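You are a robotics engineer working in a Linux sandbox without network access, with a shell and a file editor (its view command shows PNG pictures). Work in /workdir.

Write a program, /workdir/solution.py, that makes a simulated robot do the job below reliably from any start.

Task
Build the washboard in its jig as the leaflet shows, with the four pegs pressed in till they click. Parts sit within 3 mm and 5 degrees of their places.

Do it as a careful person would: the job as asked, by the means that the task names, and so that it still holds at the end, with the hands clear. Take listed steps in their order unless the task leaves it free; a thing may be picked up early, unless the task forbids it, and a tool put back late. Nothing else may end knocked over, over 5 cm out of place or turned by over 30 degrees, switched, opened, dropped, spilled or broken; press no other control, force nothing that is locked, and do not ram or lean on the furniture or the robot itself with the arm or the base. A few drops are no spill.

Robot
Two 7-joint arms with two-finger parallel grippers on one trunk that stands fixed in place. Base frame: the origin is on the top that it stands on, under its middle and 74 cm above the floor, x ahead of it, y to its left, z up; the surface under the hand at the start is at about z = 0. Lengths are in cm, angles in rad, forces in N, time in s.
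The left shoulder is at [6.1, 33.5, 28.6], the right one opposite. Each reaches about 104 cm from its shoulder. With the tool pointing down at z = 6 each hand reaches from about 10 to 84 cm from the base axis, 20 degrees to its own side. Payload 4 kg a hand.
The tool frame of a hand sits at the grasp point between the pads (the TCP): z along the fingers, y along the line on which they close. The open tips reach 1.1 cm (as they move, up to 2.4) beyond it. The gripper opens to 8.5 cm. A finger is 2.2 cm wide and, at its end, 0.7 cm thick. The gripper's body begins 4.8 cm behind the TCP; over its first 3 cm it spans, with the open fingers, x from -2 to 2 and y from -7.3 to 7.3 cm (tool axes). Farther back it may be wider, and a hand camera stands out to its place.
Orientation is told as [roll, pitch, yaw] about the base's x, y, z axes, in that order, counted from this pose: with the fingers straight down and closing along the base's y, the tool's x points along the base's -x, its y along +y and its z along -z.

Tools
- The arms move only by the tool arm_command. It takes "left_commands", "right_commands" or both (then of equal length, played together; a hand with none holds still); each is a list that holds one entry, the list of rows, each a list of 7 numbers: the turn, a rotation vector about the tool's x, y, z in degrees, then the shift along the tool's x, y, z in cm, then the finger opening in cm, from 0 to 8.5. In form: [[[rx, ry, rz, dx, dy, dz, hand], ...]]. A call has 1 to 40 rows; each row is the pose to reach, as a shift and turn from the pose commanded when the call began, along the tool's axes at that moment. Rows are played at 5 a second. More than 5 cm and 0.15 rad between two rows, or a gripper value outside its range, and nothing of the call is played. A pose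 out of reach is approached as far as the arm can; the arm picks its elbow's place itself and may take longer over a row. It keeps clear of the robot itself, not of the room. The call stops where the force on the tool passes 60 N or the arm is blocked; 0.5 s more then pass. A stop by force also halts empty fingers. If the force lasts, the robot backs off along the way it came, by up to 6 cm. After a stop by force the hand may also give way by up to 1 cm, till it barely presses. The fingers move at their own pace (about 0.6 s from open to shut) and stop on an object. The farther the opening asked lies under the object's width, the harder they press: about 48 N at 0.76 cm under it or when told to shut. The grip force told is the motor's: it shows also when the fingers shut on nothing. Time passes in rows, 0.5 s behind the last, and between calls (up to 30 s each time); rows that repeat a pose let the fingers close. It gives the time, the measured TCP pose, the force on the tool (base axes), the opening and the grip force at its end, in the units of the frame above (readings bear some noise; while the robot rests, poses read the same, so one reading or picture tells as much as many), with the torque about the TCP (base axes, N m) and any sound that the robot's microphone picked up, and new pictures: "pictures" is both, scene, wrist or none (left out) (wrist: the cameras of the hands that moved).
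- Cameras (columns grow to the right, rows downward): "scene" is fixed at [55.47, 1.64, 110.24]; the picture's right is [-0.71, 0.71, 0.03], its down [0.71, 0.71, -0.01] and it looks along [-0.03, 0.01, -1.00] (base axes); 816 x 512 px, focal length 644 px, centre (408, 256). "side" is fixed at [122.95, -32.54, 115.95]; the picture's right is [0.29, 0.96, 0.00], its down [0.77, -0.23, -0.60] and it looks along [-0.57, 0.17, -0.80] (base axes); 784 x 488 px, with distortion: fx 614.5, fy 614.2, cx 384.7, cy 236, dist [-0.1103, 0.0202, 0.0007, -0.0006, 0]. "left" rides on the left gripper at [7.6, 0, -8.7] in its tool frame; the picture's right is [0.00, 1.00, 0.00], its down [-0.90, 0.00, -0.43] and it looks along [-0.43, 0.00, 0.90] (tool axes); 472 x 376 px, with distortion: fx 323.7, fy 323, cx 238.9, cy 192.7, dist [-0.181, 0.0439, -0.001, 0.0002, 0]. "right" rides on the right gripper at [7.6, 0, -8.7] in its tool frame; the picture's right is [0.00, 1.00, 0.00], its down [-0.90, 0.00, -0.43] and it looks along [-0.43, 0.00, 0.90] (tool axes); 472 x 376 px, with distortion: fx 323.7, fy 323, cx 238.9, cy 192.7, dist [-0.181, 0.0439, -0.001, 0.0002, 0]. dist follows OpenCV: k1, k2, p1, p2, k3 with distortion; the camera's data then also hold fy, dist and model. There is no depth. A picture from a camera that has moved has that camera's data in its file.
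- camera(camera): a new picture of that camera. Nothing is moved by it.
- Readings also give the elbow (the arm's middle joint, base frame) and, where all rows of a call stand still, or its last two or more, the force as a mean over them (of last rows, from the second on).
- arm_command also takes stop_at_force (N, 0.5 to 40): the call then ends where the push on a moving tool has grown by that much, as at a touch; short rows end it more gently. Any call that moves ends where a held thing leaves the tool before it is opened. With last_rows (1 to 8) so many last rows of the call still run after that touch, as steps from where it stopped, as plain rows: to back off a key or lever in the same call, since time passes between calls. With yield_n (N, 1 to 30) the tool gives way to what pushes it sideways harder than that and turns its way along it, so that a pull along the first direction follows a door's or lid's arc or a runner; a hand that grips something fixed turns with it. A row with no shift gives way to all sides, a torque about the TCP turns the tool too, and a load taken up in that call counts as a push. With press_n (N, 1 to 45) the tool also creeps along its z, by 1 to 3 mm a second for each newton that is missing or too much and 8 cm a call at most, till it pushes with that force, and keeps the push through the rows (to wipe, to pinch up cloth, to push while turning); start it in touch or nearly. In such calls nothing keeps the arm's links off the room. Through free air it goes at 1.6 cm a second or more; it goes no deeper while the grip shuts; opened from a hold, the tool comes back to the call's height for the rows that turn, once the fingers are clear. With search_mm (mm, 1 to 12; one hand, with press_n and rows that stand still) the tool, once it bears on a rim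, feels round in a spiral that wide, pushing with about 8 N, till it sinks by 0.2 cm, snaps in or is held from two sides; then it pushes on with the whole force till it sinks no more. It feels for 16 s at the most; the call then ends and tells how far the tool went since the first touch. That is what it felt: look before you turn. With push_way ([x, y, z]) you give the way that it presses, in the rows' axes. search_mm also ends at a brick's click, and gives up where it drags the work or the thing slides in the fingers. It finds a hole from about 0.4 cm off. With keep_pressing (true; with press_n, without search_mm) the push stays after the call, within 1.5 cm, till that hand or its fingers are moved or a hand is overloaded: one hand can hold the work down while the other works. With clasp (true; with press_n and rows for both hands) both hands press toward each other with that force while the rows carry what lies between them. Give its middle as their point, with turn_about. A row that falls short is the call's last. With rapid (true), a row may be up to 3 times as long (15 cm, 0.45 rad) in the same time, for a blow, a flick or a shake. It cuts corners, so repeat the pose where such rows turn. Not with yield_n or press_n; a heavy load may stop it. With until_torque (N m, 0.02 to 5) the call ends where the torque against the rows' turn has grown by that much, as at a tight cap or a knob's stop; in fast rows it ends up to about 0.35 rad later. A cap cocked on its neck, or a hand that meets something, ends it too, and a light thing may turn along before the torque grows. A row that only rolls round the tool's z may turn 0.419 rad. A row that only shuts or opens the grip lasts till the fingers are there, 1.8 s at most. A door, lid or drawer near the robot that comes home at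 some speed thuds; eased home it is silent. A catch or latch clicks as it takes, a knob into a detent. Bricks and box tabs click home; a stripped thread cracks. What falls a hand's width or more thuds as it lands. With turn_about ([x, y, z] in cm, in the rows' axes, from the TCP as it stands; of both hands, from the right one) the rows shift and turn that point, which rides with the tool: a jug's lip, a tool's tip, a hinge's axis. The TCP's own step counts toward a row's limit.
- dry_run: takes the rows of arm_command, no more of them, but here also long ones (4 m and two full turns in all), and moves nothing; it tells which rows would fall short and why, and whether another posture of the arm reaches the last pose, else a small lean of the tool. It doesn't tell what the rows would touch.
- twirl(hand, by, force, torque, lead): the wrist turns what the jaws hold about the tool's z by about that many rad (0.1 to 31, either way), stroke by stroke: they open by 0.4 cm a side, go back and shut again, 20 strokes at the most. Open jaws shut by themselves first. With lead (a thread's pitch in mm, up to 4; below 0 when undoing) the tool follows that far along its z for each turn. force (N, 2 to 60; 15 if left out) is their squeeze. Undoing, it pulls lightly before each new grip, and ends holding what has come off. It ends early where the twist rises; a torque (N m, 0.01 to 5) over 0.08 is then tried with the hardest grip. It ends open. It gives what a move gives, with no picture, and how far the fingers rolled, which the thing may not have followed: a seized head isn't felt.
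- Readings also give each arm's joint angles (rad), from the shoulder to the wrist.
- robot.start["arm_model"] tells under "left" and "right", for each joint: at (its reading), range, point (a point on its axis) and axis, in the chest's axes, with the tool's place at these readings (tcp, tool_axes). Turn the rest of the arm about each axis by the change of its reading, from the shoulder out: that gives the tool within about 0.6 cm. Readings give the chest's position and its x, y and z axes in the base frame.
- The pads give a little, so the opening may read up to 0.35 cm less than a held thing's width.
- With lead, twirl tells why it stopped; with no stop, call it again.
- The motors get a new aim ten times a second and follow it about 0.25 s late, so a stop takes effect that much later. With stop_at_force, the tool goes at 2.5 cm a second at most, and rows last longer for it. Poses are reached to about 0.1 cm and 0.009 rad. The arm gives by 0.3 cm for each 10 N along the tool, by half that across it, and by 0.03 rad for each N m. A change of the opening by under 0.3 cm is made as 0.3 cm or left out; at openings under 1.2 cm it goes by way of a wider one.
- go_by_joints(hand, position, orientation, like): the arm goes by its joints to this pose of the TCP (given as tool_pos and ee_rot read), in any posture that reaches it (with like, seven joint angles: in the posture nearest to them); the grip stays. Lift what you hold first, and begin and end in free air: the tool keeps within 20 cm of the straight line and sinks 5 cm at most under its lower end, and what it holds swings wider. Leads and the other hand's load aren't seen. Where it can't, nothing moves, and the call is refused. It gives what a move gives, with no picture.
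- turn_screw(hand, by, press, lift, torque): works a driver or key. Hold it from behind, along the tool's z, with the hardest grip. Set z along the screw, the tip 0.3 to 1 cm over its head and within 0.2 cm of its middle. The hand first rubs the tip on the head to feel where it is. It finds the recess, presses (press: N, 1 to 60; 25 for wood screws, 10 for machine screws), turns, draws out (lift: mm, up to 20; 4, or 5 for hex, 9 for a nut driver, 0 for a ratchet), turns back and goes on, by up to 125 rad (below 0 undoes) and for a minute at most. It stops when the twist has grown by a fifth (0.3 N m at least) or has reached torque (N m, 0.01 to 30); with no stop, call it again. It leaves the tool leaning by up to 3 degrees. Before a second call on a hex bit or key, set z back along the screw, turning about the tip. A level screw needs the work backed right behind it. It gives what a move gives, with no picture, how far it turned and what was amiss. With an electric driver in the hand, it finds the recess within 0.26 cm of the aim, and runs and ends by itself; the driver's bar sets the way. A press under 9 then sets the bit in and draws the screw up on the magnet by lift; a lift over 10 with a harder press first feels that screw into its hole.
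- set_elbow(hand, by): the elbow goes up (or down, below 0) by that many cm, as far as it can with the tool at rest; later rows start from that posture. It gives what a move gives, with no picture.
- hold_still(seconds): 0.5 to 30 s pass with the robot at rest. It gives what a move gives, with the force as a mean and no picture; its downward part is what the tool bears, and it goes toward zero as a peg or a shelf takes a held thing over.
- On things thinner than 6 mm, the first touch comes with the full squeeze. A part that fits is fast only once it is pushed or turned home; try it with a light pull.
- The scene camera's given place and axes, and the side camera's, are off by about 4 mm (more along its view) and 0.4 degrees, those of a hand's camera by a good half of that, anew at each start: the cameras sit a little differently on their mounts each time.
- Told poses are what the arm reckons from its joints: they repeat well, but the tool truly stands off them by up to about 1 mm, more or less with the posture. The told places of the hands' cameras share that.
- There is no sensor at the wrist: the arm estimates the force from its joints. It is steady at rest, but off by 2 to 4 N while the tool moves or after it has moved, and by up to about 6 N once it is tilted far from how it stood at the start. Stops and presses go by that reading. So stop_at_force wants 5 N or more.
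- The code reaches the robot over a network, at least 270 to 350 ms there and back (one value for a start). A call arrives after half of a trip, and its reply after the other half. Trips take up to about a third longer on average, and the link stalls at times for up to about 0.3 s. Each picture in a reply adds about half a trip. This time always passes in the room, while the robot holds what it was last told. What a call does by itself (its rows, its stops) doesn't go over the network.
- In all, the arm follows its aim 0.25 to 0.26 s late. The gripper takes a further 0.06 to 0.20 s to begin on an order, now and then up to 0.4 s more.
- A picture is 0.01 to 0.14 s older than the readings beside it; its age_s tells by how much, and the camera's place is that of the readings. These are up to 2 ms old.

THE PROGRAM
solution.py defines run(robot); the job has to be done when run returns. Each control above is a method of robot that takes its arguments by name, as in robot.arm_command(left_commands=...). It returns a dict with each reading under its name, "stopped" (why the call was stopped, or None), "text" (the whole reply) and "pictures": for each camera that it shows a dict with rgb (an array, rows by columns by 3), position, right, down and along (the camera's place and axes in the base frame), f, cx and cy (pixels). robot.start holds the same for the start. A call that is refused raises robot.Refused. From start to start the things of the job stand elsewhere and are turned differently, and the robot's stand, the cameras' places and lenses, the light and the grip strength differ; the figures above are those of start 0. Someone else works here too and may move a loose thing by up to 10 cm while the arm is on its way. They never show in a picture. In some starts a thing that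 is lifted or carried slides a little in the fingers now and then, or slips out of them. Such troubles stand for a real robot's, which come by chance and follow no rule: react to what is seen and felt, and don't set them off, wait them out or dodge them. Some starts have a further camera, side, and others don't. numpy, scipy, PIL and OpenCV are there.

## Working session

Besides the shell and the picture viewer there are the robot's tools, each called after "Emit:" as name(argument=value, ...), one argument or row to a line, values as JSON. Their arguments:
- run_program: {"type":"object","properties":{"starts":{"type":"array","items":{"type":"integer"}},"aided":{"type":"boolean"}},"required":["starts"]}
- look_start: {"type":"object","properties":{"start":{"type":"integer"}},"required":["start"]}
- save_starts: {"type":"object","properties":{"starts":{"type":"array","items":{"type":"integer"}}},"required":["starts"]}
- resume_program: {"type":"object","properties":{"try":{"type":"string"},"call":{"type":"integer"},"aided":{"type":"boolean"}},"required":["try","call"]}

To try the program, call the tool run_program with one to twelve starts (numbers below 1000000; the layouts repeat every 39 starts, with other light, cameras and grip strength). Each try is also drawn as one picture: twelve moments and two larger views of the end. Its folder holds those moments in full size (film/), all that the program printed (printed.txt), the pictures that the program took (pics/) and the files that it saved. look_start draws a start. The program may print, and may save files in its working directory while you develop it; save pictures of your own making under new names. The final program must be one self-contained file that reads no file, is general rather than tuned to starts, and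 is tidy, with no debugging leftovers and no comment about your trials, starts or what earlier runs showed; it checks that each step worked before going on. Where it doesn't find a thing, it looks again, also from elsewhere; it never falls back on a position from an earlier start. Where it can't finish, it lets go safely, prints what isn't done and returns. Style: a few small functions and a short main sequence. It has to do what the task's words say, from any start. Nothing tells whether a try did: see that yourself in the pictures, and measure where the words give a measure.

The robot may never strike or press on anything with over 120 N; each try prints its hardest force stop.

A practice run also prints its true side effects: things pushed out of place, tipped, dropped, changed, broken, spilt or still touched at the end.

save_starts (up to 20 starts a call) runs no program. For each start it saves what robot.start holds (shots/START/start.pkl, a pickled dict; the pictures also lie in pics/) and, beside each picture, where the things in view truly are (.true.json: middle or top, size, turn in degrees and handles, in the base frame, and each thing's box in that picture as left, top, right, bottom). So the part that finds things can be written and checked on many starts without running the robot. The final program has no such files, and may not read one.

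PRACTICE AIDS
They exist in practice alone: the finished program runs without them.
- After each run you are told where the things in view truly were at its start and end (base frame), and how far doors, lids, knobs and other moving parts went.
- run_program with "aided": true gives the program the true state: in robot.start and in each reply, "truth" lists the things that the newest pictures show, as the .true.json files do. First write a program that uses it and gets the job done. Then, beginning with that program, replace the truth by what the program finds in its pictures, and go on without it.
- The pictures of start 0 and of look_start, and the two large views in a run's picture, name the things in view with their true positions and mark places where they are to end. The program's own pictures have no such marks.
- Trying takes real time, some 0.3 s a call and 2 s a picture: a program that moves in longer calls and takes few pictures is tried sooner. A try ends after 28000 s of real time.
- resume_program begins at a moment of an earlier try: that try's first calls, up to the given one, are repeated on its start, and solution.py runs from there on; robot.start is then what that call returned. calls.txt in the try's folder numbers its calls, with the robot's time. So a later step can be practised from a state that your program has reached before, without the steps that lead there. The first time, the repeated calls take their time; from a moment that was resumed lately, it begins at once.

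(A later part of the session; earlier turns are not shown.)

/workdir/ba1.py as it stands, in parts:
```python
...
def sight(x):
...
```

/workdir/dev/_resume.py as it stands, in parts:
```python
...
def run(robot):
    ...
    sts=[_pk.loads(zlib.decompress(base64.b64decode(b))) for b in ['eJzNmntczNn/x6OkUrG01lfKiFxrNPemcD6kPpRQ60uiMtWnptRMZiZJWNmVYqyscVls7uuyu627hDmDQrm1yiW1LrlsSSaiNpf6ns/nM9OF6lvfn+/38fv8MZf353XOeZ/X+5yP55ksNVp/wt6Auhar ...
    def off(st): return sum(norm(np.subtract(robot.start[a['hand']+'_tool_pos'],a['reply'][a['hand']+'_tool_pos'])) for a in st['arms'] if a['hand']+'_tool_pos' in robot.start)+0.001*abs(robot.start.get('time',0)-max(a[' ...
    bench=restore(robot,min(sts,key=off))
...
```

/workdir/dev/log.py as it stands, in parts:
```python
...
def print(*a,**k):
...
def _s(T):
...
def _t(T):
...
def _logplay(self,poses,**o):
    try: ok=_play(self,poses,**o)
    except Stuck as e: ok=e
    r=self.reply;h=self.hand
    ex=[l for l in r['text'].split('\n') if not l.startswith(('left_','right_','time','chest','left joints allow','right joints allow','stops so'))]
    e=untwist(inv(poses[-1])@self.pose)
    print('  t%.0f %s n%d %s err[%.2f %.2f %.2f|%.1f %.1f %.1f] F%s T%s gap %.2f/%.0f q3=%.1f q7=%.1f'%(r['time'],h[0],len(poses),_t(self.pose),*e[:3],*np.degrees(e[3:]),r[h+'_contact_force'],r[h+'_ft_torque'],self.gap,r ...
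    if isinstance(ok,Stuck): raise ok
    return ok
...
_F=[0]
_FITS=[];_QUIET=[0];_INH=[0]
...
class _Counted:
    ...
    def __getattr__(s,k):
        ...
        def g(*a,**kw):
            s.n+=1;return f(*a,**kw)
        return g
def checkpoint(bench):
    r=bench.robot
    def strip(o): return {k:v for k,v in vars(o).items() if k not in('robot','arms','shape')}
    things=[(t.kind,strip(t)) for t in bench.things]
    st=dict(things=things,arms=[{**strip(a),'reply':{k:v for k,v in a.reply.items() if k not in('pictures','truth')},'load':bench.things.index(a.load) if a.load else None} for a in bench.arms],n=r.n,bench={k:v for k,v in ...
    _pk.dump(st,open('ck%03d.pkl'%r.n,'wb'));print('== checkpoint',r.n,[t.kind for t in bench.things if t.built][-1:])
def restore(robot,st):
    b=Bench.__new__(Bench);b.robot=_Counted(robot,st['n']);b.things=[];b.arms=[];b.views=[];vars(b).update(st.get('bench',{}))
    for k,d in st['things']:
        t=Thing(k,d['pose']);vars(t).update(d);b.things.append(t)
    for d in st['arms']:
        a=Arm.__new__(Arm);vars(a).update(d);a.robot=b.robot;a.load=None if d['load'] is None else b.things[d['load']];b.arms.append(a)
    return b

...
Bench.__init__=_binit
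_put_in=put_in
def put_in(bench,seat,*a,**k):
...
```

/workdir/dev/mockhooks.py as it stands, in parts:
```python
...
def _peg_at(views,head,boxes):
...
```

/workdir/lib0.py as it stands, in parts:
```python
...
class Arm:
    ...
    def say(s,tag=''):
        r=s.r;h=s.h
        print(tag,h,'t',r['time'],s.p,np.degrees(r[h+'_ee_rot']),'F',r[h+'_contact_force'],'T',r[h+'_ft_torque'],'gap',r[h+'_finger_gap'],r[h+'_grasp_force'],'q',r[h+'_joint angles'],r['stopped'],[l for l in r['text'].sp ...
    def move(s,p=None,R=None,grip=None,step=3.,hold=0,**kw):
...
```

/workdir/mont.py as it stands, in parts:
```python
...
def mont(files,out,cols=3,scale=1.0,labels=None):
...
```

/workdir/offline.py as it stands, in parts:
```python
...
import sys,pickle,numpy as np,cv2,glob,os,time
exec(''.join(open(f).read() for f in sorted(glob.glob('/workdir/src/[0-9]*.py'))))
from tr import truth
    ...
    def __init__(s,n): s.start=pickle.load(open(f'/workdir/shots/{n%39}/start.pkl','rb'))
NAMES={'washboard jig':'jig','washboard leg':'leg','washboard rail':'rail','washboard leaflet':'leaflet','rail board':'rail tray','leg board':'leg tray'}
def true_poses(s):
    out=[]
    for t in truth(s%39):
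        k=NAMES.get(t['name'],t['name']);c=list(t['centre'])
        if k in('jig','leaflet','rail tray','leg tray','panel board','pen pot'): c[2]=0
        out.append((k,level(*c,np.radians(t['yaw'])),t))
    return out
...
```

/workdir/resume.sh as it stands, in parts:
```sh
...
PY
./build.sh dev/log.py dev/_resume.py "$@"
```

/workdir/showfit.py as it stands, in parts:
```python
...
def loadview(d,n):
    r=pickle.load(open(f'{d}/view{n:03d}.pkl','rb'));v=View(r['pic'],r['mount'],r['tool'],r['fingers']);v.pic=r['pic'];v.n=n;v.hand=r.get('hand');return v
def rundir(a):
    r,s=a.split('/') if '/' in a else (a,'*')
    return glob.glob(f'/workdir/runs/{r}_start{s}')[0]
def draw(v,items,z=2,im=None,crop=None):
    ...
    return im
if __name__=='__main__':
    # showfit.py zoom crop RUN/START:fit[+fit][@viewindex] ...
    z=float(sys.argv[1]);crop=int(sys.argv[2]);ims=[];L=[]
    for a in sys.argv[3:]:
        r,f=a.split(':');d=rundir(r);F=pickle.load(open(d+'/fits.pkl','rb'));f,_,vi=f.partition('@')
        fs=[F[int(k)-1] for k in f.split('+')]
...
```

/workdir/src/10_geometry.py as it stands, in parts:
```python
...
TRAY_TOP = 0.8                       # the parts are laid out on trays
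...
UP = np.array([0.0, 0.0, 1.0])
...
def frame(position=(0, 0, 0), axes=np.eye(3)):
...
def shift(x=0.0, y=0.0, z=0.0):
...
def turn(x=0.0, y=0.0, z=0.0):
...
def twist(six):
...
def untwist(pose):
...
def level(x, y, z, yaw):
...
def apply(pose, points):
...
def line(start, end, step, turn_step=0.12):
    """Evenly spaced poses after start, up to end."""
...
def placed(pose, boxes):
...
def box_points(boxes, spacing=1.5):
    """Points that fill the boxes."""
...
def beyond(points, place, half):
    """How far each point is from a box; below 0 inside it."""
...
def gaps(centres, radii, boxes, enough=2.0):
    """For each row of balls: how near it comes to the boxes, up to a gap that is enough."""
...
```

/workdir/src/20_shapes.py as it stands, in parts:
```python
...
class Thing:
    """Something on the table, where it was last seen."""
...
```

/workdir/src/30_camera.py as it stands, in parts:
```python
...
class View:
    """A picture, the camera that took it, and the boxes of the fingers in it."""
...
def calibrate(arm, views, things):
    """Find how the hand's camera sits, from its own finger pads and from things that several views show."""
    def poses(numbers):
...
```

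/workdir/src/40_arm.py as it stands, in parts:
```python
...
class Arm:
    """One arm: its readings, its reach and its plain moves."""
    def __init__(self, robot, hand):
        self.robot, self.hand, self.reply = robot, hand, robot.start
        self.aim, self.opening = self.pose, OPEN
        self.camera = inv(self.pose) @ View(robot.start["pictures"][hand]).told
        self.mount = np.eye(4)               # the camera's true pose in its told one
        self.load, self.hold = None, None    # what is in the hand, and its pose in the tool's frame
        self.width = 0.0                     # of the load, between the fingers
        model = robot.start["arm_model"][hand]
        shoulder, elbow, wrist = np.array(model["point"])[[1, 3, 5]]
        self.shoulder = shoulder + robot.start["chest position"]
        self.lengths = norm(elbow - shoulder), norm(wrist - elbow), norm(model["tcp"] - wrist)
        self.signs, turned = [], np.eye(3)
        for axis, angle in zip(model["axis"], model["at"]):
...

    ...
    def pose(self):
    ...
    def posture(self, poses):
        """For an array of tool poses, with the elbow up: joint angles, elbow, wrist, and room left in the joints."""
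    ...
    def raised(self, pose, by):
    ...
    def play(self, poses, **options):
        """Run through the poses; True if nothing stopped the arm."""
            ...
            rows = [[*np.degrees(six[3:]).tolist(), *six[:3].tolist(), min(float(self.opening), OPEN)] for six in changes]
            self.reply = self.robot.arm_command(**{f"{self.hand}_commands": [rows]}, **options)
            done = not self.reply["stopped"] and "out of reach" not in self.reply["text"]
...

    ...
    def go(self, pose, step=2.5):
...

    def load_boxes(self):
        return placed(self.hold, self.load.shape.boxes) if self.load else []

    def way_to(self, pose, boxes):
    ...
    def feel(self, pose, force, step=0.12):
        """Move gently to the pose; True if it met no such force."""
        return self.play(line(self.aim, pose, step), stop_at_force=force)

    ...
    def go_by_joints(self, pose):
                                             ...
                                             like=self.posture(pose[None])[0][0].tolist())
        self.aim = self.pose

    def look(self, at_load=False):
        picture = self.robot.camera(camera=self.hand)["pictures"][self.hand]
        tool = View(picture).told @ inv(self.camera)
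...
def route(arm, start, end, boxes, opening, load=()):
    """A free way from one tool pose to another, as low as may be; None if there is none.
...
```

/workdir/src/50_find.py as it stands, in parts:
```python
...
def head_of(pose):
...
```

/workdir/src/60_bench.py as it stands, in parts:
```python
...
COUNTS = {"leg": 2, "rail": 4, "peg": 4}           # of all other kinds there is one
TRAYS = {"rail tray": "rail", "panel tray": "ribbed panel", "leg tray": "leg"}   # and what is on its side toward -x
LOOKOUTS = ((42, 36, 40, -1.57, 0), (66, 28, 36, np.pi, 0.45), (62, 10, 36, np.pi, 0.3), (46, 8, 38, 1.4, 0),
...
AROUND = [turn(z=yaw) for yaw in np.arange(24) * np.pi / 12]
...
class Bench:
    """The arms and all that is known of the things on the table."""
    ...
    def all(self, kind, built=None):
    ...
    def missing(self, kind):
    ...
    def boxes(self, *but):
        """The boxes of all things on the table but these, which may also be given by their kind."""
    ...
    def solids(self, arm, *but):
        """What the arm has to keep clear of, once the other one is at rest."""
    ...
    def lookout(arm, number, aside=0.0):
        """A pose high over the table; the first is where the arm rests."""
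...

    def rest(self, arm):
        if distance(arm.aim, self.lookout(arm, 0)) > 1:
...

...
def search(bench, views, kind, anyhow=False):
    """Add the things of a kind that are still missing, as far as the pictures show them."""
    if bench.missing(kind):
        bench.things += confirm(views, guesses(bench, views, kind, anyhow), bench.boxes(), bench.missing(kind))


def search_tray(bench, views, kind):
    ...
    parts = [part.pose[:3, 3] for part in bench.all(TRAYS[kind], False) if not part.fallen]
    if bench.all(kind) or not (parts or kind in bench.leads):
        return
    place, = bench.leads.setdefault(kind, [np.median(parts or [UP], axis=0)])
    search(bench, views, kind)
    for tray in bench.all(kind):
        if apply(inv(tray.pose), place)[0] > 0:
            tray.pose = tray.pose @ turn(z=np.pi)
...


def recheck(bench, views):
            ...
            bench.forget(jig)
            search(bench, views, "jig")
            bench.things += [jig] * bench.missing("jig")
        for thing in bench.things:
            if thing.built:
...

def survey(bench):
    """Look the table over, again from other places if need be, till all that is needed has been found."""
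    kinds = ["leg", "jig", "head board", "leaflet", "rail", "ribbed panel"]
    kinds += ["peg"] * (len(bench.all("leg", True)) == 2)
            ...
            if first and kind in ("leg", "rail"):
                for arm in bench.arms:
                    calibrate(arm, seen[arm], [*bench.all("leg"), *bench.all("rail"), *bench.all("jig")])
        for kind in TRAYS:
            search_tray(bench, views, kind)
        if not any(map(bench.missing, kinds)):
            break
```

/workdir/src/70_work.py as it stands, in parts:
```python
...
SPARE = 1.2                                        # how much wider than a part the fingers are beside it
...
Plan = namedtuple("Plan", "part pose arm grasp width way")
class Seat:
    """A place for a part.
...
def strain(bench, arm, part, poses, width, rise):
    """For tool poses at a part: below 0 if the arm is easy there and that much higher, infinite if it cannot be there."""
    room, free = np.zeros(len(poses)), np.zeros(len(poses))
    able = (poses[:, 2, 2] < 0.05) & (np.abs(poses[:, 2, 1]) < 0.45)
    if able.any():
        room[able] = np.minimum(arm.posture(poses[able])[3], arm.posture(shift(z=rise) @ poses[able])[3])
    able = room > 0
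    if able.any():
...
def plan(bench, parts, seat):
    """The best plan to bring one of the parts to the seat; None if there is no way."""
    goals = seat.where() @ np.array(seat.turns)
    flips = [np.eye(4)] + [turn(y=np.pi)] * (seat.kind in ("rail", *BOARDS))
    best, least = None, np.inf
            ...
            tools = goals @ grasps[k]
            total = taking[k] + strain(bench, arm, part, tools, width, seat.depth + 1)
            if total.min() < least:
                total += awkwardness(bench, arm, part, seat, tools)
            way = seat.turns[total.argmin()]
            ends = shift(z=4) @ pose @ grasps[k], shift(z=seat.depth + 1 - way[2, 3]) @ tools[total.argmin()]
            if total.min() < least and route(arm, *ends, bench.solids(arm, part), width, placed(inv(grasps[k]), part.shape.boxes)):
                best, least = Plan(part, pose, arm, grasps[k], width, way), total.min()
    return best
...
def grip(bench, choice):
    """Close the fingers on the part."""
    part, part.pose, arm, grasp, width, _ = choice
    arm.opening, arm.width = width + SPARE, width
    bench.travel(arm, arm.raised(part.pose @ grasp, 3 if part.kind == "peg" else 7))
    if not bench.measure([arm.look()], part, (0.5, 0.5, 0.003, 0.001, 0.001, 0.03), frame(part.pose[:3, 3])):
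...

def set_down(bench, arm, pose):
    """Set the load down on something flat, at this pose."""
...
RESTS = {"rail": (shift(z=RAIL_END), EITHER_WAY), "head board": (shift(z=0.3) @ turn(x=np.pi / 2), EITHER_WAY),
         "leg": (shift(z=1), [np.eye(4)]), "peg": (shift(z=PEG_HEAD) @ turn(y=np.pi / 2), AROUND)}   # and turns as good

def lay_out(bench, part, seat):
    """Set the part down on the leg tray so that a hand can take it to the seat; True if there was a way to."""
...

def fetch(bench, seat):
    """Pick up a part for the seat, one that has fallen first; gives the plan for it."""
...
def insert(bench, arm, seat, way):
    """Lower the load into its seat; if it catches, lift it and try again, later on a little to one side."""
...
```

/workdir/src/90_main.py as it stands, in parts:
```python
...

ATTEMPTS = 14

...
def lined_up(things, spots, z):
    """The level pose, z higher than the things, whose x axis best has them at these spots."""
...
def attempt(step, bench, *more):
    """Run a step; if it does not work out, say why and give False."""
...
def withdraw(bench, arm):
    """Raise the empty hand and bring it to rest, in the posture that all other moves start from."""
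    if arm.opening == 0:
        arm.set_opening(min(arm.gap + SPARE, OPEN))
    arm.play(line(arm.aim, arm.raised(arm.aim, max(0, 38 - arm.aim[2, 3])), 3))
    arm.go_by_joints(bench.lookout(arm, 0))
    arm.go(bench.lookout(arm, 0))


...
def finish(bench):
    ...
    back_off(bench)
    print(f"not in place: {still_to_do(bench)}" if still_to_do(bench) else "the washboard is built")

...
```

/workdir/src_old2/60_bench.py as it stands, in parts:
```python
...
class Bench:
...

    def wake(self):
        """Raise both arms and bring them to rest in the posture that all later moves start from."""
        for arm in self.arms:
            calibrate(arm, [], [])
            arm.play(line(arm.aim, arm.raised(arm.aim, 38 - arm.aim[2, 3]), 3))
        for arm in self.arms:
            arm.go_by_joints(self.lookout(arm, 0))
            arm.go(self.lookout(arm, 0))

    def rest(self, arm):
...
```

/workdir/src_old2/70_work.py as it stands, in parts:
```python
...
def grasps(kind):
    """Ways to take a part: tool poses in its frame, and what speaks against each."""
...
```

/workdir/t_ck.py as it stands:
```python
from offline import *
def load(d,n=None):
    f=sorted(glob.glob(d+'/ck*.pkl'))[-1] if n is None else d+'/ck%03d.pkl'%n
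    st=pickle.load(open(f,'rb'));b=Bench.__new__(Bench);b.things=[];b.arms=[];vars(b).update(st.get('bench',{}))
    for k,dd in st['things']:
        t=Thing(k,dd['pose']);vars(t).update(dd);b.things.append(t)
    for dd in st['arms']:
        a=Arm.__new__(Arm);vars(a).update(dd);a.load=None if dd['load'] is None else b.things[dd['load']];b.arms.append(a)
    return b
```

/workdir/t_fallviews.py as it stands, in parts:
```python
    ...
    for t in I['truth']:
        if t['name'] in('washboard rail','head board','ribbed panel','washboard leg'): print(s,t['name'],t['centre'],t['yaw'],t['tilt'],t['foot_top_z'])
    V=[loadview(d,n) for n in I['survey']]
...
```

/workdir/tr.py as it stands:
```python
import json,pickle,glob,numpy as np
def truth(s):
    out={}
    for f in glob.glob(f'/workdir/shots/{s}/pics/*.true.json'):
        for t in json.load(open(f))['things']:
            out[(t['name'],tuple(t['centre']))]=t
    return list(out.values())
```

```bash
cd /workdir && python3 - <<'E'
def sub(f,a,b,n=1):
    s=open(f).read(); assert a in s,(f,a); open(f,'w').write(s.replace(a,b,n))
f='src/70_work.py'
sub(f,'''    room, free = np.zeros(len(poses)), np.zeros(len(poses))
    able = (poses[:, 2, 2] < 0.05) & (np.abs(poses[:, 2, 1]) < 0.45)
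    if able.any():
        room[able] = np.minimum(arm.posture(poses[able])[3], arm.posture(shift(z=rise) @ poses[able])[3])
''','''    room, free, higher = np.zeros(len(poses)), np.zeros(len(poses)), poses.copy()
    higher[:, 2, 3] += rise
    able = (poses[:, 2, 2] < 0.05) & (np.abs(poses[:, 2, 1]) < 0.45)
    if able.any():
        room[able] = np.minimum(arm.posture(poses[able])[3], arm.posture(higher[able])[3])
''')
sub(f,'''    goals = seat.where() @ np.array(seat.turns)
    flips''','''    goals, rises = seat.where() @ np.array(seat.turns), seat.depth + 1 - np.array(seat.turns)[:, 2, 3]
    flips''')
sub(f,'strain(bench, arm, part, tools, width, seat.depth + 1)','strain(bench, arm, part, tools, width, rises)')
sub(f,'''            way = seat.turns[total.argmin()]
            ends = shift(z=4) @ pose @ grasps[k], shift(z=seat.depth + 1 - way[2, 3]) @ tools[total.argmin()]
            if total.min() < least and route(arm, *ends, bench.solids(arm, part), width, placed(inv(grasps[k]), part.shape.boxes)):
                best, least = Plan(part, pose, arm, grasps[k], width, way), total.min()''','''            j = total.argmin()
            ends = shift(z=4) @ pose @ grasps[k], shift(z=rises[j]) @ tools[j]
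            if total[j] < least and route(arm, *ends, bench.solids(arm, part), width, placed(inv(grasps[k]), part.shape.boxes)):
                best, least = Plan(part, pose, arm, grasps[k], width, seat.turns[j]), total[j]''')
sub(f,'''    part, part.pose, arm, grasp, width, _ = choice
    arm.opening, arm.width = width + SPARE, width
''','''    part, pose, arm, grasp, width, _ = choice
    part.pose, arm.opening, arm.width = pose, width + SPARE, width
''')
s=open(f).read();i=s.index('def lay_out(');j=s.index('def fetch(')
open(f,'w').write(s[:i]+'''def resting_places(bench, part):
    """Poses for the part on the free part of the leg tray, those with most room around them first."""
    for tray in bench.all("leg tray") if part.kind in RESTS else []:
        rests = np.array([shift(x, y, TRAY_TOP) @ yaw @ RESTS[part.kind][0]
                          for x, y, yaw in product((0, -6, 6, -12, 12), (0, -3, 3), AROUND[::2])])
        points = np.array([apply(rest, box_points(part.shape.boxes)) for rest in rests])
        room = gaps(apply(tray.pose, points), 0, bench.boxes(part, tray), 5) * (np.abs(points) < (19, 7, 99)).all((1, 2))
        yield from tray.pose @ rests[np.argsort(-room, kind="stable")[:min(24, np.sum(room > 1))]]


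def lay_out(bench, part, seat):
    """Set the part down so that a hand can take it to the seat; True if there was a way to."""
    lying = part.pose
    for rest in resting_places(bench, part):
        part.pose = rest
        onward = plan(bench, [part], seat)
        part.pose = lying
        choice = onward and plan(bench, [part], Seat(part.kind, [], lambda: rest, RESTS[part.kind][1], 0))
        if choice:
            pick(bench, choice)
            set_down(bench, choice.arm, rest @ choice.way)
            return True
    return False


'''+s[j:])
f='src/60_bench.py'
sub(f,'''    if bench.all(kind) or not (parts or kind in bench.leads):
        return
    place, = bench.leads.setdefault(kind, [np.median(parts or [UP], axis=0)])
    search(bench, views, kind)
    for tray in bench.all(kind):
        if apply(inv(tray.pose), place)[0] > 0:''','''    if parts:
        bench.leads.setdefault(kind, [np.median(parts, axis=0)])
    for tray in search(bench, views, kind):
        if apply(inv(tray.pose), bench.leads[kind][0])[0] > 0:''')
sub(f,'''    """Add the things of a kind that are still missing, as far as the pictures show them."""
    if bench.missing(kind):
        bench.things += confirm(views, guesses(bench, views, kind, anyhow), bench.boxes(), bench.missing(kind))
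''','''    """Add the things of a kind that are still missing, as far as the pictures show them, and give them."""
    count = bench.missing(kind)
    found = confirm(views, guesses(bench, views, kind, anyhow), bench.boxes(), count) if count else []
    bench.things += found
    return found
''')
sub(f,'''            search(bench, views, "jig")
            bench.things += [jig] * bench.missing("jig")
''','''            if not search(bench, views, "jig"):
                bench.things.append(jig)
''')
sub(f,'''    def rest(self, arm):''','''    def wake(self):
        """Raise both arms and bring them to rest in the posture that all later moves start from."""
        for arm in self.arms:
            calibrate(arm, [], [])
            arm.rise_to(38)
        for arm in self.arms:
            arm.go_by_joints(self.lookout(arm, 0))

    def rest(self, arm):''')
f='src/40_arm.py'
sub(f,'''        self.aim = self.pose

    def look(''','''        self.aim = self.pose
        self.go(pose)

    def look(''')
sub(f,'''    def load_boxes(self):''','''    def rise_to(self, height):
        self.play(line(self.aim, self.raised(self.aim, max(0, height - self.aim[2, 3])), 2.5))

    def load_boxes(self):''')
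f='src/90_main.py'
sub(f,'''    """Raise the empty hand and bring it to rest, in the posture that all other moves start from."""''','''    """Raise the empty hand and bring it to rest."""''')
sub(f,'''    arm.play(line(arm.aim, arm.raised(arm.aim, max(0, 38 - arm.aim[2, 3])), 3))
    arm.go_by_joints(bench.lookout(arm, 0))
    arm.go(bench.lookout(arm, 0))
''','''    arm.rise_to(32)
    if arm.way_to(bench.lookout(arm, 0), bench.solids(arm)):
        bench.rest(arm)
    else:
        arm.rise_to(44)
        arm.go_by_joints(bench.lookout(arm, 0))
''')
sub(f,'''    for arm in bench.arms:
        calibrate(arm, [], [])
        arm.play(line(arm.aim, arm.raised(arm.aim, 38 - arm.aim[2, 3]), 3))
    finish(bench)
''','''    attempt(Bench.wake, bench)
    finish(bench)
''')
# dev log
f='dev/log.py'
s=open(f).read();i=s.index('_put_in=put_in')
open(f,'w').write(s[:i]+'''def _ck(name):
    f=globals()[name]
    def g(bench,*a,**k):
        checkpoint(bench);print('####',name,*[x.kind for x in a if hasattr(x,'kind')][:1]);return f(bench,*a,**k)
    globals()[name]=g
for _n in ('put_in','start_peg','press','survey'): _ck(_n)
def _quiet(name):
    f=globals()[name]
    def g(*a,**k):
        _QUIET[0]+=1
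        try: return f(*a,**k)
        finally: _QUIET[0]-=1
    globals()[name]=g
_quiet('confirm');_quiet('refit');_quiet('best_fit');_quiet('peg_at')
def _note(views,thing,pose,sup,boxes,pivot,spread,tag=''):
    if _QUIET[0]: return
    pv=thing.pose if pivot is None else pivot;_F[0]+=1
    print('    fit#%d %s%s %s views %s sup %.2f -> %s delta %s'%(_F[0],thing.kind,' INHAND' if _INH[0] else '',tag,[getattr(v,'n',0) for v in views],sup,_s(pose),_s(inv(pv)@pose@inv(thing.pose)@pv)))
    _FITS.append(dict(views=[getattr(v,'n',0) for v in views],kind=thing.kind,prior=thing.pose,pose=pose,sup=sup,spread=spread,boxes=list(boxes),pivot=pivot,fallen=thing.fallen))
    with open('fits.pkl','ab') as f: _pk.dump(_FITS[-1],f)
_refit=refit;_best=best_fit;_peg_at=peg_at;_confirm=confirm
def refit(views,thing,spread,boxes,pivot=None,starts=()):
    r=_refit(views,thing,spread,boxes,pivot,starts);_note(views,thing,*r,boxes,pivot,spread);return r
def best_fit(views,thing,boxes):
    r=_best(views,thing,boxes);_note(views,thing,*r,boxes,None,None,'BEST');return r
def peg_at(views,head,boxes):
    r=_peg_at(views,head,boxes);_note(views,Thing('peg',frame(head)),*r,boxes,None,None,'AT %s axis %s'%(head,r[0][:3,2]));return r
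def confirm(views,guesses,known,count):
    r=_confirm(views,guesses,known,count)
    for t in r: print('  FOUND',t.kind,'fallen'*t.fallen,_s(t.pose),'axis',t.pose[:3,2],'score/odds',[(round(float(s),2),o) for g,s,o in guesses if g is t])
    if len(r)<count and guesses: print('  NOTFOUND',guesses[0][0].kind,count-len(r),'views',[getattr(v,'n',0) for v in views])
    return r
_survey=survey
def survey(bench):
    _survey(bench)
    for a in bench.arms: print('  mount',untwist(a.mount)*[1,1,1,1e3,1e3,1e3])
_settle=Arm.settle
def _logsettle(self,pose,tips):
    _settle(self,pose,tips);print('    settled miss',(apply(self.pose,tips)-apply(pose,tips))[[0,-1]].ravel(),'feet',apply(self.pose,tips)[[0,-1]].ravel())
Arm.settle=_logsettle
def _hs(seat,arm): return (apply(arm.pose@arm.hold,seat.feet)-apply(seat.where(),seat.feet))[:,2]
_lower=lower;_ease=ease_home
def lower(bench,arm,seat,height,*a):
    r=_lower(bench,arm,seat,height,*a);print('    LOWER',seat.kind,'to %.2f'%height,r,'heights',_hs(seat,arm));return r
def ease_home(bench,arm,seat):
    r=_ease(bench,arm,seat);print('    EASE',seat.kind,r,'heights',_hs(seat,arm));return r
_pick=pick
def pick(bench,c):
    print('    PICK',c.part.kind,c.arm.hand,'slant %.0f w%.1f'%(np.degrees(np.arccos(np.clip(-c.grasp[2,2],-1,1))),c.width),_s(c.pose),_t(c.pose@c.grasp));return _pick(bench,c)
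_set_down=set_down
def set_down(bench,arm,pose):
    print('    SETDOWN',arm.load.kind,_s(pose));return _set_down(bench,arm,pose)
import traceback as _tb
_run=run
def run(robot):
    try: _run(robot)
    except Exception as e:
        print('  '+_tb.format_exc());print('CRASH',repr(e)[:150])
''')
sub(f,'''            s.n+=1;return f(*a,**kw)
''','''            s.n+=1;r=f(*a,**kw)
            if k in('set_elbow','go_by_joints'): h=kw['hand'];print('  t%.0f'%r['time'],k,h,'q3=%.2f'%r[h+'_joint angles'][2],r[h+'_tool_pos'],r[h+'_elbow'],r['stopped'],' | '.join(l for l in r['text'].split('\\n') if not l.startswith(('left_','right_','time','chest')))[:200])
            return r
''')
sub(f,'''b.views=[];vars(b).update(st.get('bench',{}))''','''b.leads={};b.refuted=[];b.hints=[];vars(b).update(st.get('bench',{}))
    for k in('refuted','hints'): setattr(b,k,[Thing(*x) for x in getattr(b,k)])''')
sub(f,'''bench={k:v for k,v in strip(bench).items() if k not in ('things','views')})''','''bench=dict(leads=bench.leads,refuted=[(t.kind,t.pose) for t in bench.refuted],hints=[(t.kind,t.pose) for t in bench.hints]))''')
sub(f,"a=Arm.__new__(Arm);vars(a).update(d)","a=Arm.__new__(Arm);a.width=0;vars(a).update(d)")
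sub('showfit.py',"F=pickle.load(open(d+'/fits.pkl','rb'))","F=loadfits(d)")
sub('showfit.py',"def rundir(a):","""def loadfits(d):
    F=[]
    with open(d+'/fits.pkl','rb') as f:
        while 1:
            try: x=pickle.load(f)
            except EOFError: return F
            F+=x if isinstance(x,list) else [x]
def rundir(a):""")
sub('t_ck.py',"b.arms=[];vars(b).update(st.get('bench',{}))","b.arms=[];b.leads={};b.refuted=[];b.hints=[];vars(b).update(st.get('bench',{}))\n    for k in('refuted','hints'): setattr(b,k,[Thing(*x) for x in getattr(b,k)])")
E
cat > smoke.py <<'E'
"""kinematic mock: planning and control flow on saved layouts, with perfect sight. usage: smoke.py [log] [drop=KIND] starts.."""
import sys,os,glob,pickle,time,traceback,io,contextlib
os.environ['OMP_NUM_THREADS']='1'
import numpy as np
from multiprocessing import Pool
from tr import truth
LOG='log' in sys.argv
DROP=[a[5:].replace('_',' ') for a in sys.argv if a.startswith('drop=')]
src=''.join(open(f).read() for f in sorted(glob.glob('/workdir/src/[0-9]*.py')))
NAMES={'washboard jig':'jig','washboard leg':'leg','washboard rail':'rail','washboard leaflet':'leaflet','rail board':'rail tray','leg board':'leg tray','panel board':'panel tray'}
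def job(s0):
    s=s0%39;rng=np.random.default_rng(s0)
    G={};exec(compile(src,'src','exec'),G);g=type('G',(),{k:staticmethod(v) if callable(v) and not isinstance(v,type) else v for k,v in G.items() if not k.startswith('__')})
    T=[]
    for t in truth(s):
        k=NAMES.get(t['name'],t['name']);c=list(t['centre'])
        if k not in g.SHAPES or k=='panel tray': continue
        if k in('jig','leaflet','rail tray','leg tray'): c[2]=0
        p=g.level(*c,np.radians(t['yaw']))
        if k=='peg' and t['tilt']>1: p=PEGS(s,t,g)
        if k=='leg' and t['tilt']>3: p=p@g.turn(x=np.radians(t['tilt']))
        T.append(G['Thing'](k,p,k=='peg'))
    K=lambda k:[t for t in T if t.kind==k]
    if not K('leaflet'): T.append(G['Thing']('leaflet',g.level(22,-20,0,2.36)))
    if K('head board') and K('ribbed panel'): T.append(G['Thing']('panel tray',g.lined_up(K('ribbed panel')+K('head board'),np.array([-4.1,4.1]),-7.3)))
    B=[];notes=[];drops=list(DROP);due=[None]
    def fall(part):
        b=B[0];jig=b.all('jig')[0]
        for _ in range(2000):
            xy=part.pose[:2,3]+rng.normal(0,7,2)
            lie={'rail':g.shift(z=1.19)@g.turn(y=np.pi/2)@g.turn(z=rng.integers(4)*np.pi/2),'leg':g.shift(z=1),'peg':g.shift(z=.95)@g.turn(y=np.pi/2)}.get(part.kind,g.shift(z=.3)@g.turn(x=np.pi/2))
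            for z in (0,.8,1):
                p=g.level(*xy,z,rng.uniform(0,6.3))@lie;pts=g.apply(p,g.box_points(part.shape.boxes,.7))
                rel=g.apply(np.linalg.inv(jig.pose),p[:3,3]);on=z==0 or any(g.beyond(np.r_[xy,z-.05],*t.boxes()[0])<0 for t in b.things if t.kind in('jig',*g.TRAYS))
                if on and np.hypot(*xy)<78 and g.gaps(pts[None],0,b.boxes(part))[0]>-.02: return p
    class R:
        Refused=KeyError
        def __init__(r):
            r.start=pickle.load(open(f'/workdir/shots/{s}/start.pkl','rb'));r.t=0;r.n=0;r.arms={};r.state={k:v for k,v in r.start.items() if k not in('pictures',)}
            r.pose={h:g.frame(r.start[h+'_tool_pos'],g.Rotation.from_euler('xyz',r.start[h+'_ee_rot']).as_matrix())@g.DOWN for h in('left','right')}
            r.cam={h:np.linalg.inv(r.pose[h])@g.View(r.start['pictures'][h]).told for h in r.pose};r.width=3.2
        def reply(r,text='',**more):
            r.n+=1
            for h,p in r.pose.items():
                r.state[h+'_tool_pos']=p[:3,3].copy();r.state[h+'_ee_rot']=g.Rotation.from_matrix((p@g.DOWN)[:3,:3]).as_euler('xyz');r.state[h+'_joint angles']=[0]*7
            r.state.update(time=r.t,stopped=None,text=text);return {**r.state,**more}
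        def arm_command(r,**k):
            more={}
            for h,arm in zip(r.pose,B[0].arms):
                if h+'_commands' in k:
                    rows=np.array(k[h+'_commands'][0]);assert 1<=len(rows)<=40
                    P=[r.pose[h]]+[r.pose[h]@g.twist(np.r_[x[3:6],np.radians(x[:3])]) for x in rows]
                    for a,b in zip(P,P[1:]):
                        d=g.untwist(np.linalg.inv(a)@b);assert np.linalg.norm(d[:3])<5 and np.linalg.norm(d[3:])<.15,d
                    r.pose[h]=P[-1];r.t+=len(rows)/5+.9
                    if arm.load and due[0] is not None:
                        due[0]-=1
                        if due[0]<0:
                            due[0]=None;r.width=0;arm.load.pose=r.pose[h]@arm.hold;p=fall(arm.load);T.append(G['Thing'](arm.load.kind,p,True));notes.append('DROP(%.0f,%.0f,%.1f)'%tuple(p[:3,3]))
                    r.state[h+'_finger_gap']=rows[-1,6] if rows[-1,6]>0 else r.width
                    if not arm.load and rows[-1,6]==0 and r.pose[h][2,3]<21.5 and r.pose[h][2,3]>19 and k.get('stop_at_force')==6: r.pose[h][2,3]=21.46;more=dict(stopped='force')
            return r.reply('',**more,**(dict(heard='snap') if 'press_n' in k else {}))
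        def hold_still(r,seconds): r.t+=seconds;return r.reply()
        def go_by_joints(r,hand,position,orientation,like):
            notes.append('J') if r.n>10 else 0
            r.pose[hand]=g.frame(position,g.Rotation.from_euler('xyz',orientation).as_matrix())@g.DOWN;return r.reply()
        def camera(r,camera):
            c=r.pose[camera]@r.cam[camera];p=dict(r.start['pictures'][camera]);p.update(rgb=p['rgb'][:8,:8],position=c[:3,3],right=c[:3,0],down=c[:3,1],along=c[:3,2]);r.t+=.6;r.n+=1
            return dict(pictures={camera:p})
    r=R()
    def guesses(bench,views,kind,anyhow):
        out=K(kind)
        for t in out: T.remove(t)
        return [(t,2,1) for t in out]
    _rc=G['recheck']
    def recheck(bench,views):
        T.extend(bench.all('peg',False));_rc(bench,views)
    G['recheck']=recheck;G['guesses']=guesses;G['fit']=lambda views,thing,*a,**k:(thing.pose,.9 if views else 0);G['calibrate']=lambda *a:None
    G['peg_at']=lambda views,head,boxes:(min(B[0].all('peg'),key=lambda t:np.linalg.norm(g.head_of(t.pose)-head)).pose,.9)
    _fg=G['Bench'].forget
    def forget(self,t):
        _fg(self,t)
        if r.width: T.append(t)
    G['Bench'].forget=forget
    _bi=G['Bench'].__init__
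    def binit(self,robot): _bi(self,robot);B.append(self)
    G['Bench'].__init__=binit
    _pick=G['pick']
    def pick(bench,c):
        r.width=c.width;sl=np.degrees(np.arccos(np.clip(-c.grasp[2,2],-1,1)));notes.append(c.arm.hand[0]+c.part.kind[:2]+('%.0f'%sl if c.part.fallen else ''))
        if c.part.kind in drops and rng.random()<{'rail':.4,'peg':.4,'leg':.55}.get(c.part.kind,1): drops.remove(c.part.kind);due[0]=rng.integers(0,4)
        return _pick(bench,c)
    G['pick']=pick;G['ATTEMPTS']=len(DROP)+2
    _sd=G['set_down']
    def set_down(*a): notes.append('down');return _sd(*a)
    G['set_down']=set_down
    if LOG:
        os.makedirs('/tmp/smk',exist_ok=True);os.chdir('/tmp/smk');exec(open('/workdir/dev/log.py').read(),G)
    out=io.StringIO();t0=time.time()
    with contextlib.redirect_stdout(out):
        try: G['run'](r)
        except Exception: print(traceback.format_exc()[-900:])
    return '%d: t%.0f n%d cpu%.0f %s | %s'%(s0,r.t,r.n,time.time()-t0,' '.join(notes),out.getvalue().strip().replace('the washboard is built','OK').replace('\n',' ; ')[:900])
def PEGS(s,t,g):
    f='/workdir/pegtruth.pkl'
    if os.path.exists(f):
        for p in pickle.load(open(f,'rb')).get(s,[]):
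            if np.linalg.norm(p[:3,3]-t['centre'])<.5: return p
    return g.level(*t['centre'],np.radians(t['yaw']))@g.turn(x=np.radians(t['tilt']))
if __name__=='__main__':
    S=[int(a) for a in sys.argv[1:] if a.isdigit()] or range(39)
    with Pool(2) as P:
        for o in P.imap(job,S): print(o,flush=True)
E
rm dev/mockhooks.py; time python3 smoke.py log 12; tail -3 /tmp/smk/log.txt;  time python3 smoke.py 5 17
```

```text
12: t843 n476 cpu7 lle rra rra rra rra lhe lri rle rpe0 rpe0 rpe0 rpe0 | OK
  t838 r n3 [46.00 7.50 32.00 | lean 0.0 0.0 yaw 135.0] err[-0.00 0.00 0.00|0.0 0.0 -0.0] F[0.0, -0.1, 0.0] T[0.0, 0.04, -0.04] gap 3.10/0 q3=0.0 q7=0.0  
  t843 r n24 [42.00 -36.00 40.00 | lean 0.0 0.0 yaw 90.0] err[0.00 -0.00 0.00|0.0 0.0 -0.0] F[0.0, -0.1, 0.0] T[0.0, 0.04, -0.04] gap 3.10/0 q3=0.0 q7=0.0  
the washboard is built
5: t930 n515 cpu76 lle rra rra rra rra rhe rri rle rpe0 rpe90 down lpe75 rpe0 | there is no peg that a hand can take to its place ; there is no peg that a hand can take to its place ; not in place: 1 x peg
17: t882 n496 cpu97 lle rra rra rra rra lhe lri rle rpe0 rpe90 down rpe75 | there is no peg that a hand can take to its place ; there is no peg that a hand can take to its place ; not in place: 2 x peg
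real	0m7.295s
user	0m7.054s
sys	0m0.168s

real	1m37.873s
user	2m53.173s
sys	0m0.177s
```

```bash
cd /workdir && ls pegtruth.pkl; python3 - <<'E'
from offline import *
for s in (5,17,13,18,4,15,35):
    P=true_poses(s);tray=[p for k,p,t in P if k=='rail tray'][0];rails=np.mean([p[:3,3] for k,p,t in P if k=='rail'],0)
    print(s,'rails in tray',apply(inv(tray),rails),[(tuple(apply(inv(tray),t['centre']).round(1).tolist()),t['tilt'],t['yaw']) for k,p,t in P if k=='peg'])
E
```

```text
5 rails in tray [-3.2  -0.02  9.4 ] [((3.6, -9.5, 2.2), 0, 135.0), ((8.3, -4.4, 1.2), 180, 165.0), ((3.7, 13.6, 1.0), 90, -67.0), ((3.6, 9.5, 2.2), 0, 135.0)]
17 rails in tray [-3.2 -0.   9.4] [((1.2, -11.5, 1.8), 90, 105.0), ((7.6, -4.6, 1.2), 117, 101.0), ((-8.1, 4.8, 1.0), 90, 76.0), ((3.6, 9.6, 2.2), 0, 90.0)]
13 rails in tray [-3.2 -0.   9.4] [((5.8, -9.3, 1.8), 90, 18.0), ((8.9, -4.0, 1.2), 180, 106.0), ((8.0, 3.6, 1.0), 90, -27.0), ((3.6, 9.6, 2.2), 0, 90.0)]
18 rails in tray [-3.2 -0.   9.4] [((0.4, -4.2, 1.8), 90, -128.0), ((-7.2, -10.7, 1.0), 96, -45.0), ((-9.2, 3.2, 1.2), 180, -69.0), ((3.6, 9.6, 2.2), 0, 90.0)]
4 rails in tray [-3.2 -0.   9.4] [((3.6, -9.6, 2.2), 0, 90.0), ((-7.1, -3.9, 1.0), 96, -117.0), ((-0.8, 13.8, 1.0), 90, -179.0), ((3.6, 9.6, 2.2), 0, 90.0)]
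15 rails in tray [-3.2 -0.   9.4] [((1.4, -11.3, 1.7), 90, -82.0), ((-6.9, -3.0, 1.0), 97, -133.0), ((-2.1, 14.1, 1.0), 90, -49.0), ((3.6, 9.6, 2.2), 0, 90.0)]
35 rails in tray [-3.2  -0.02  9.4 ] [((3.6, -9.5, 2.2), 0, 135.0), ((7.2, -4.2, 1.0), 96, 96.0), ((-8.5, 4.2, 1.0), 90, 22.0), ((3.6, 9.5, 2.2), 0, 135.0)]ls: cannot access 'pegtruth.pkl': No such file or directory
```

```bash
cd /workdir && cat > t_peg5.py <<'E'
from showfit import *
from multiprocessing import Pool
cases=[]
for s in (0,5,11,13,17,22):
    d=rundir('025/%d'%s);I=pickle.load(open(d+'/info.pkl','rb'))
    cases+=[(d,ns,t) for t,ns in I['close'] if t['name']=='peg']
def job(c):
    d,ns,t=c;V=[loadview(d,n) for n in ns];t0=time.time();c=np.array(t['centre'])
    pose,sup=peg_at(V,c+[.3,-.3,.6],[])
    return '%s %d t%d yaw %.0f size %s sup %.2f err %s slant %.0f axis heading %.0f %.1fs'%(d[-10:],ns[0],t['tilt'],t['yaw'],t['size'],sup,pose[:3,3]-c,np.degrees(np.arccos(pose[2,2])),np.degrees(np.arctan2(pose[1,2],pose[0,2])),time.time()-t0)
if __name__=='__main__':
    with Pool(2) as P:
        for o in P.imap(job,cases): print(o)
E
OMP_NUM_THREADS=1 python3 t_peg5.py
```

```text
025_start0 54 t90 yaw -65 size [1.9, 1.9, 2.4] sup 0.67 err [ 0.04 -0.06 -0.18] slant 90 axis heading -156 2.3s
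025_start0 57 t0 yaw 135 size [1.9, 1.9, 2.4] sup 0.93 err [0.13 0.03 0.02] slant 0 axis heading 0 2.3s
025_start0 60 t90 yaw 0 size [1.9, 1.9, 2.4] sup 0.75 err [ 0.14 -0.03 -0.11] slant 90 axis heading -0 2.4s
025_start0 63 t0 yaw -175 size [1.9, 1.9, 2.4] sup 0.81 err [ 0.15  0.01 -0.4 ] slant 0 axis heading 0 2.5s
025_start5 48 t0 yaw 135 size [1.9, 1.9, 2.4] sup 0.99 err [ 0.06 -0.05  0.12] slant nan axis heading 0 2.4s
025_start5 51 t180 yaw 165 size [1.9, 1.9, 2.4] sup 0.88 err [ 0.   -0.06  0.5 ] slant 180 axis heading 54 2.4s
025_start5 54 t90 yaw -67 size [1.9, 1.9, 2.4] sup 0.89 err [ 0.01 -0.08  0.02] slant 90 axis heading -67 2.4s
025_start5 57 t0 yaw 135 size [1.9, 1.9, 2.4] sup 0.83 err [-0.01 -0.12 -0.26] slant 0 axis heading 0 2.6s
25_start11 46 t150 yaw -128 size [1.9, 1.9, 2.4] sup 0.41 err [-0.   -0.28  0.16] slant 155 axis heading 91 2.4s
25_start13 40 t90 yaw -65 size [1.9, 1.9, 2.4] sup 0.74 err [ 0.07 -0.09 -0.  ] slant 90 axis heading 25 2.4s
25_start13 43 t180 yaw 106 size [1.9, 1.9, 2.4] sup 1.00 err [ 0.04 -0.05  0.37] slant 180 axis heading 65 2.4s
25_start17 48 t90 yaw -167 size [1.9, 1.9, 2.4] sup 0.38 err [-0.31  1.12 -0.52] slant 180 axis heading -172 2.3s
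25_start17 51 t117 yaw 101 size [1.9, 1.9, 2.4] sup 0.81 err [-0.04  0.07  0.07] slant 118 axis heading 77 2.3s
25_start22 54 t0 yaw 90 size [1.9, 1.9, 2.4] sup 0.99 err [-0.01 -0.02 -0.19] slant 0 axis heading 0 2.5s
25_start22 57 t90 yaw -90 size [1.9, 1.9, 2.4] sup 0.37 err [-1.5   2.04  0.14] slant 180 axis heading -133 2.4s
25_start22 60 t180 yaw -128 size [1.9, 1.9, 2.4] sup 0.77 err [0.01 0.04 0.56] slant 180 axis heading 46 2.5s
25_start22 63 t0 yaw 90 size [1.9, 1.9, 2.4] sup 1.00 err [ 0.01 -0.04  0.22] slant nan axis heading 0 2.5s/workdir/t_peg5.py:10: RuntimeWarning: invalid value encountered in arccos
  return '%s %d t%d yaw %.0f size %s sup %.2f err %s slant %.0f axis heading %.0f %.1fs'%(d[-10:],ns[0],t['tilt'],t['yaw'],t['size'],sup,pose[:3,3]-c,np.degrees(np.arccos(pose[2,2])),np.degrees(np.arctan2(pose[1,2],pose[0,2])),time.time()-t0)
```

```bash
cd /workdir && cat > /tmp/t.py <<'E'
import sys;sys.path.insert(0,'/workdir')
from t_peg5 import *
ims=[]
for d,ns,t in cases:
    if (d[-2:],ns[0]) in (('11',46),('17',48),('22',57),('t5',51)):
        V=[loadview(d,n) for n in ns];c=np.array(t['centre']);pose,sup=peg_at(V,c+[.3,-.3,.6],[])
        ims+=[cv2.resize(draw(v,[(Thing('peg',pose),pose,[])],2,crop=250),(250,250)) for v in V]
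mont(ims,'/workdir/v/a.png',6,1)
E
OMP_NUM_THREADS=1 python3 /tmp/t.py
```

```text
(no output)
```

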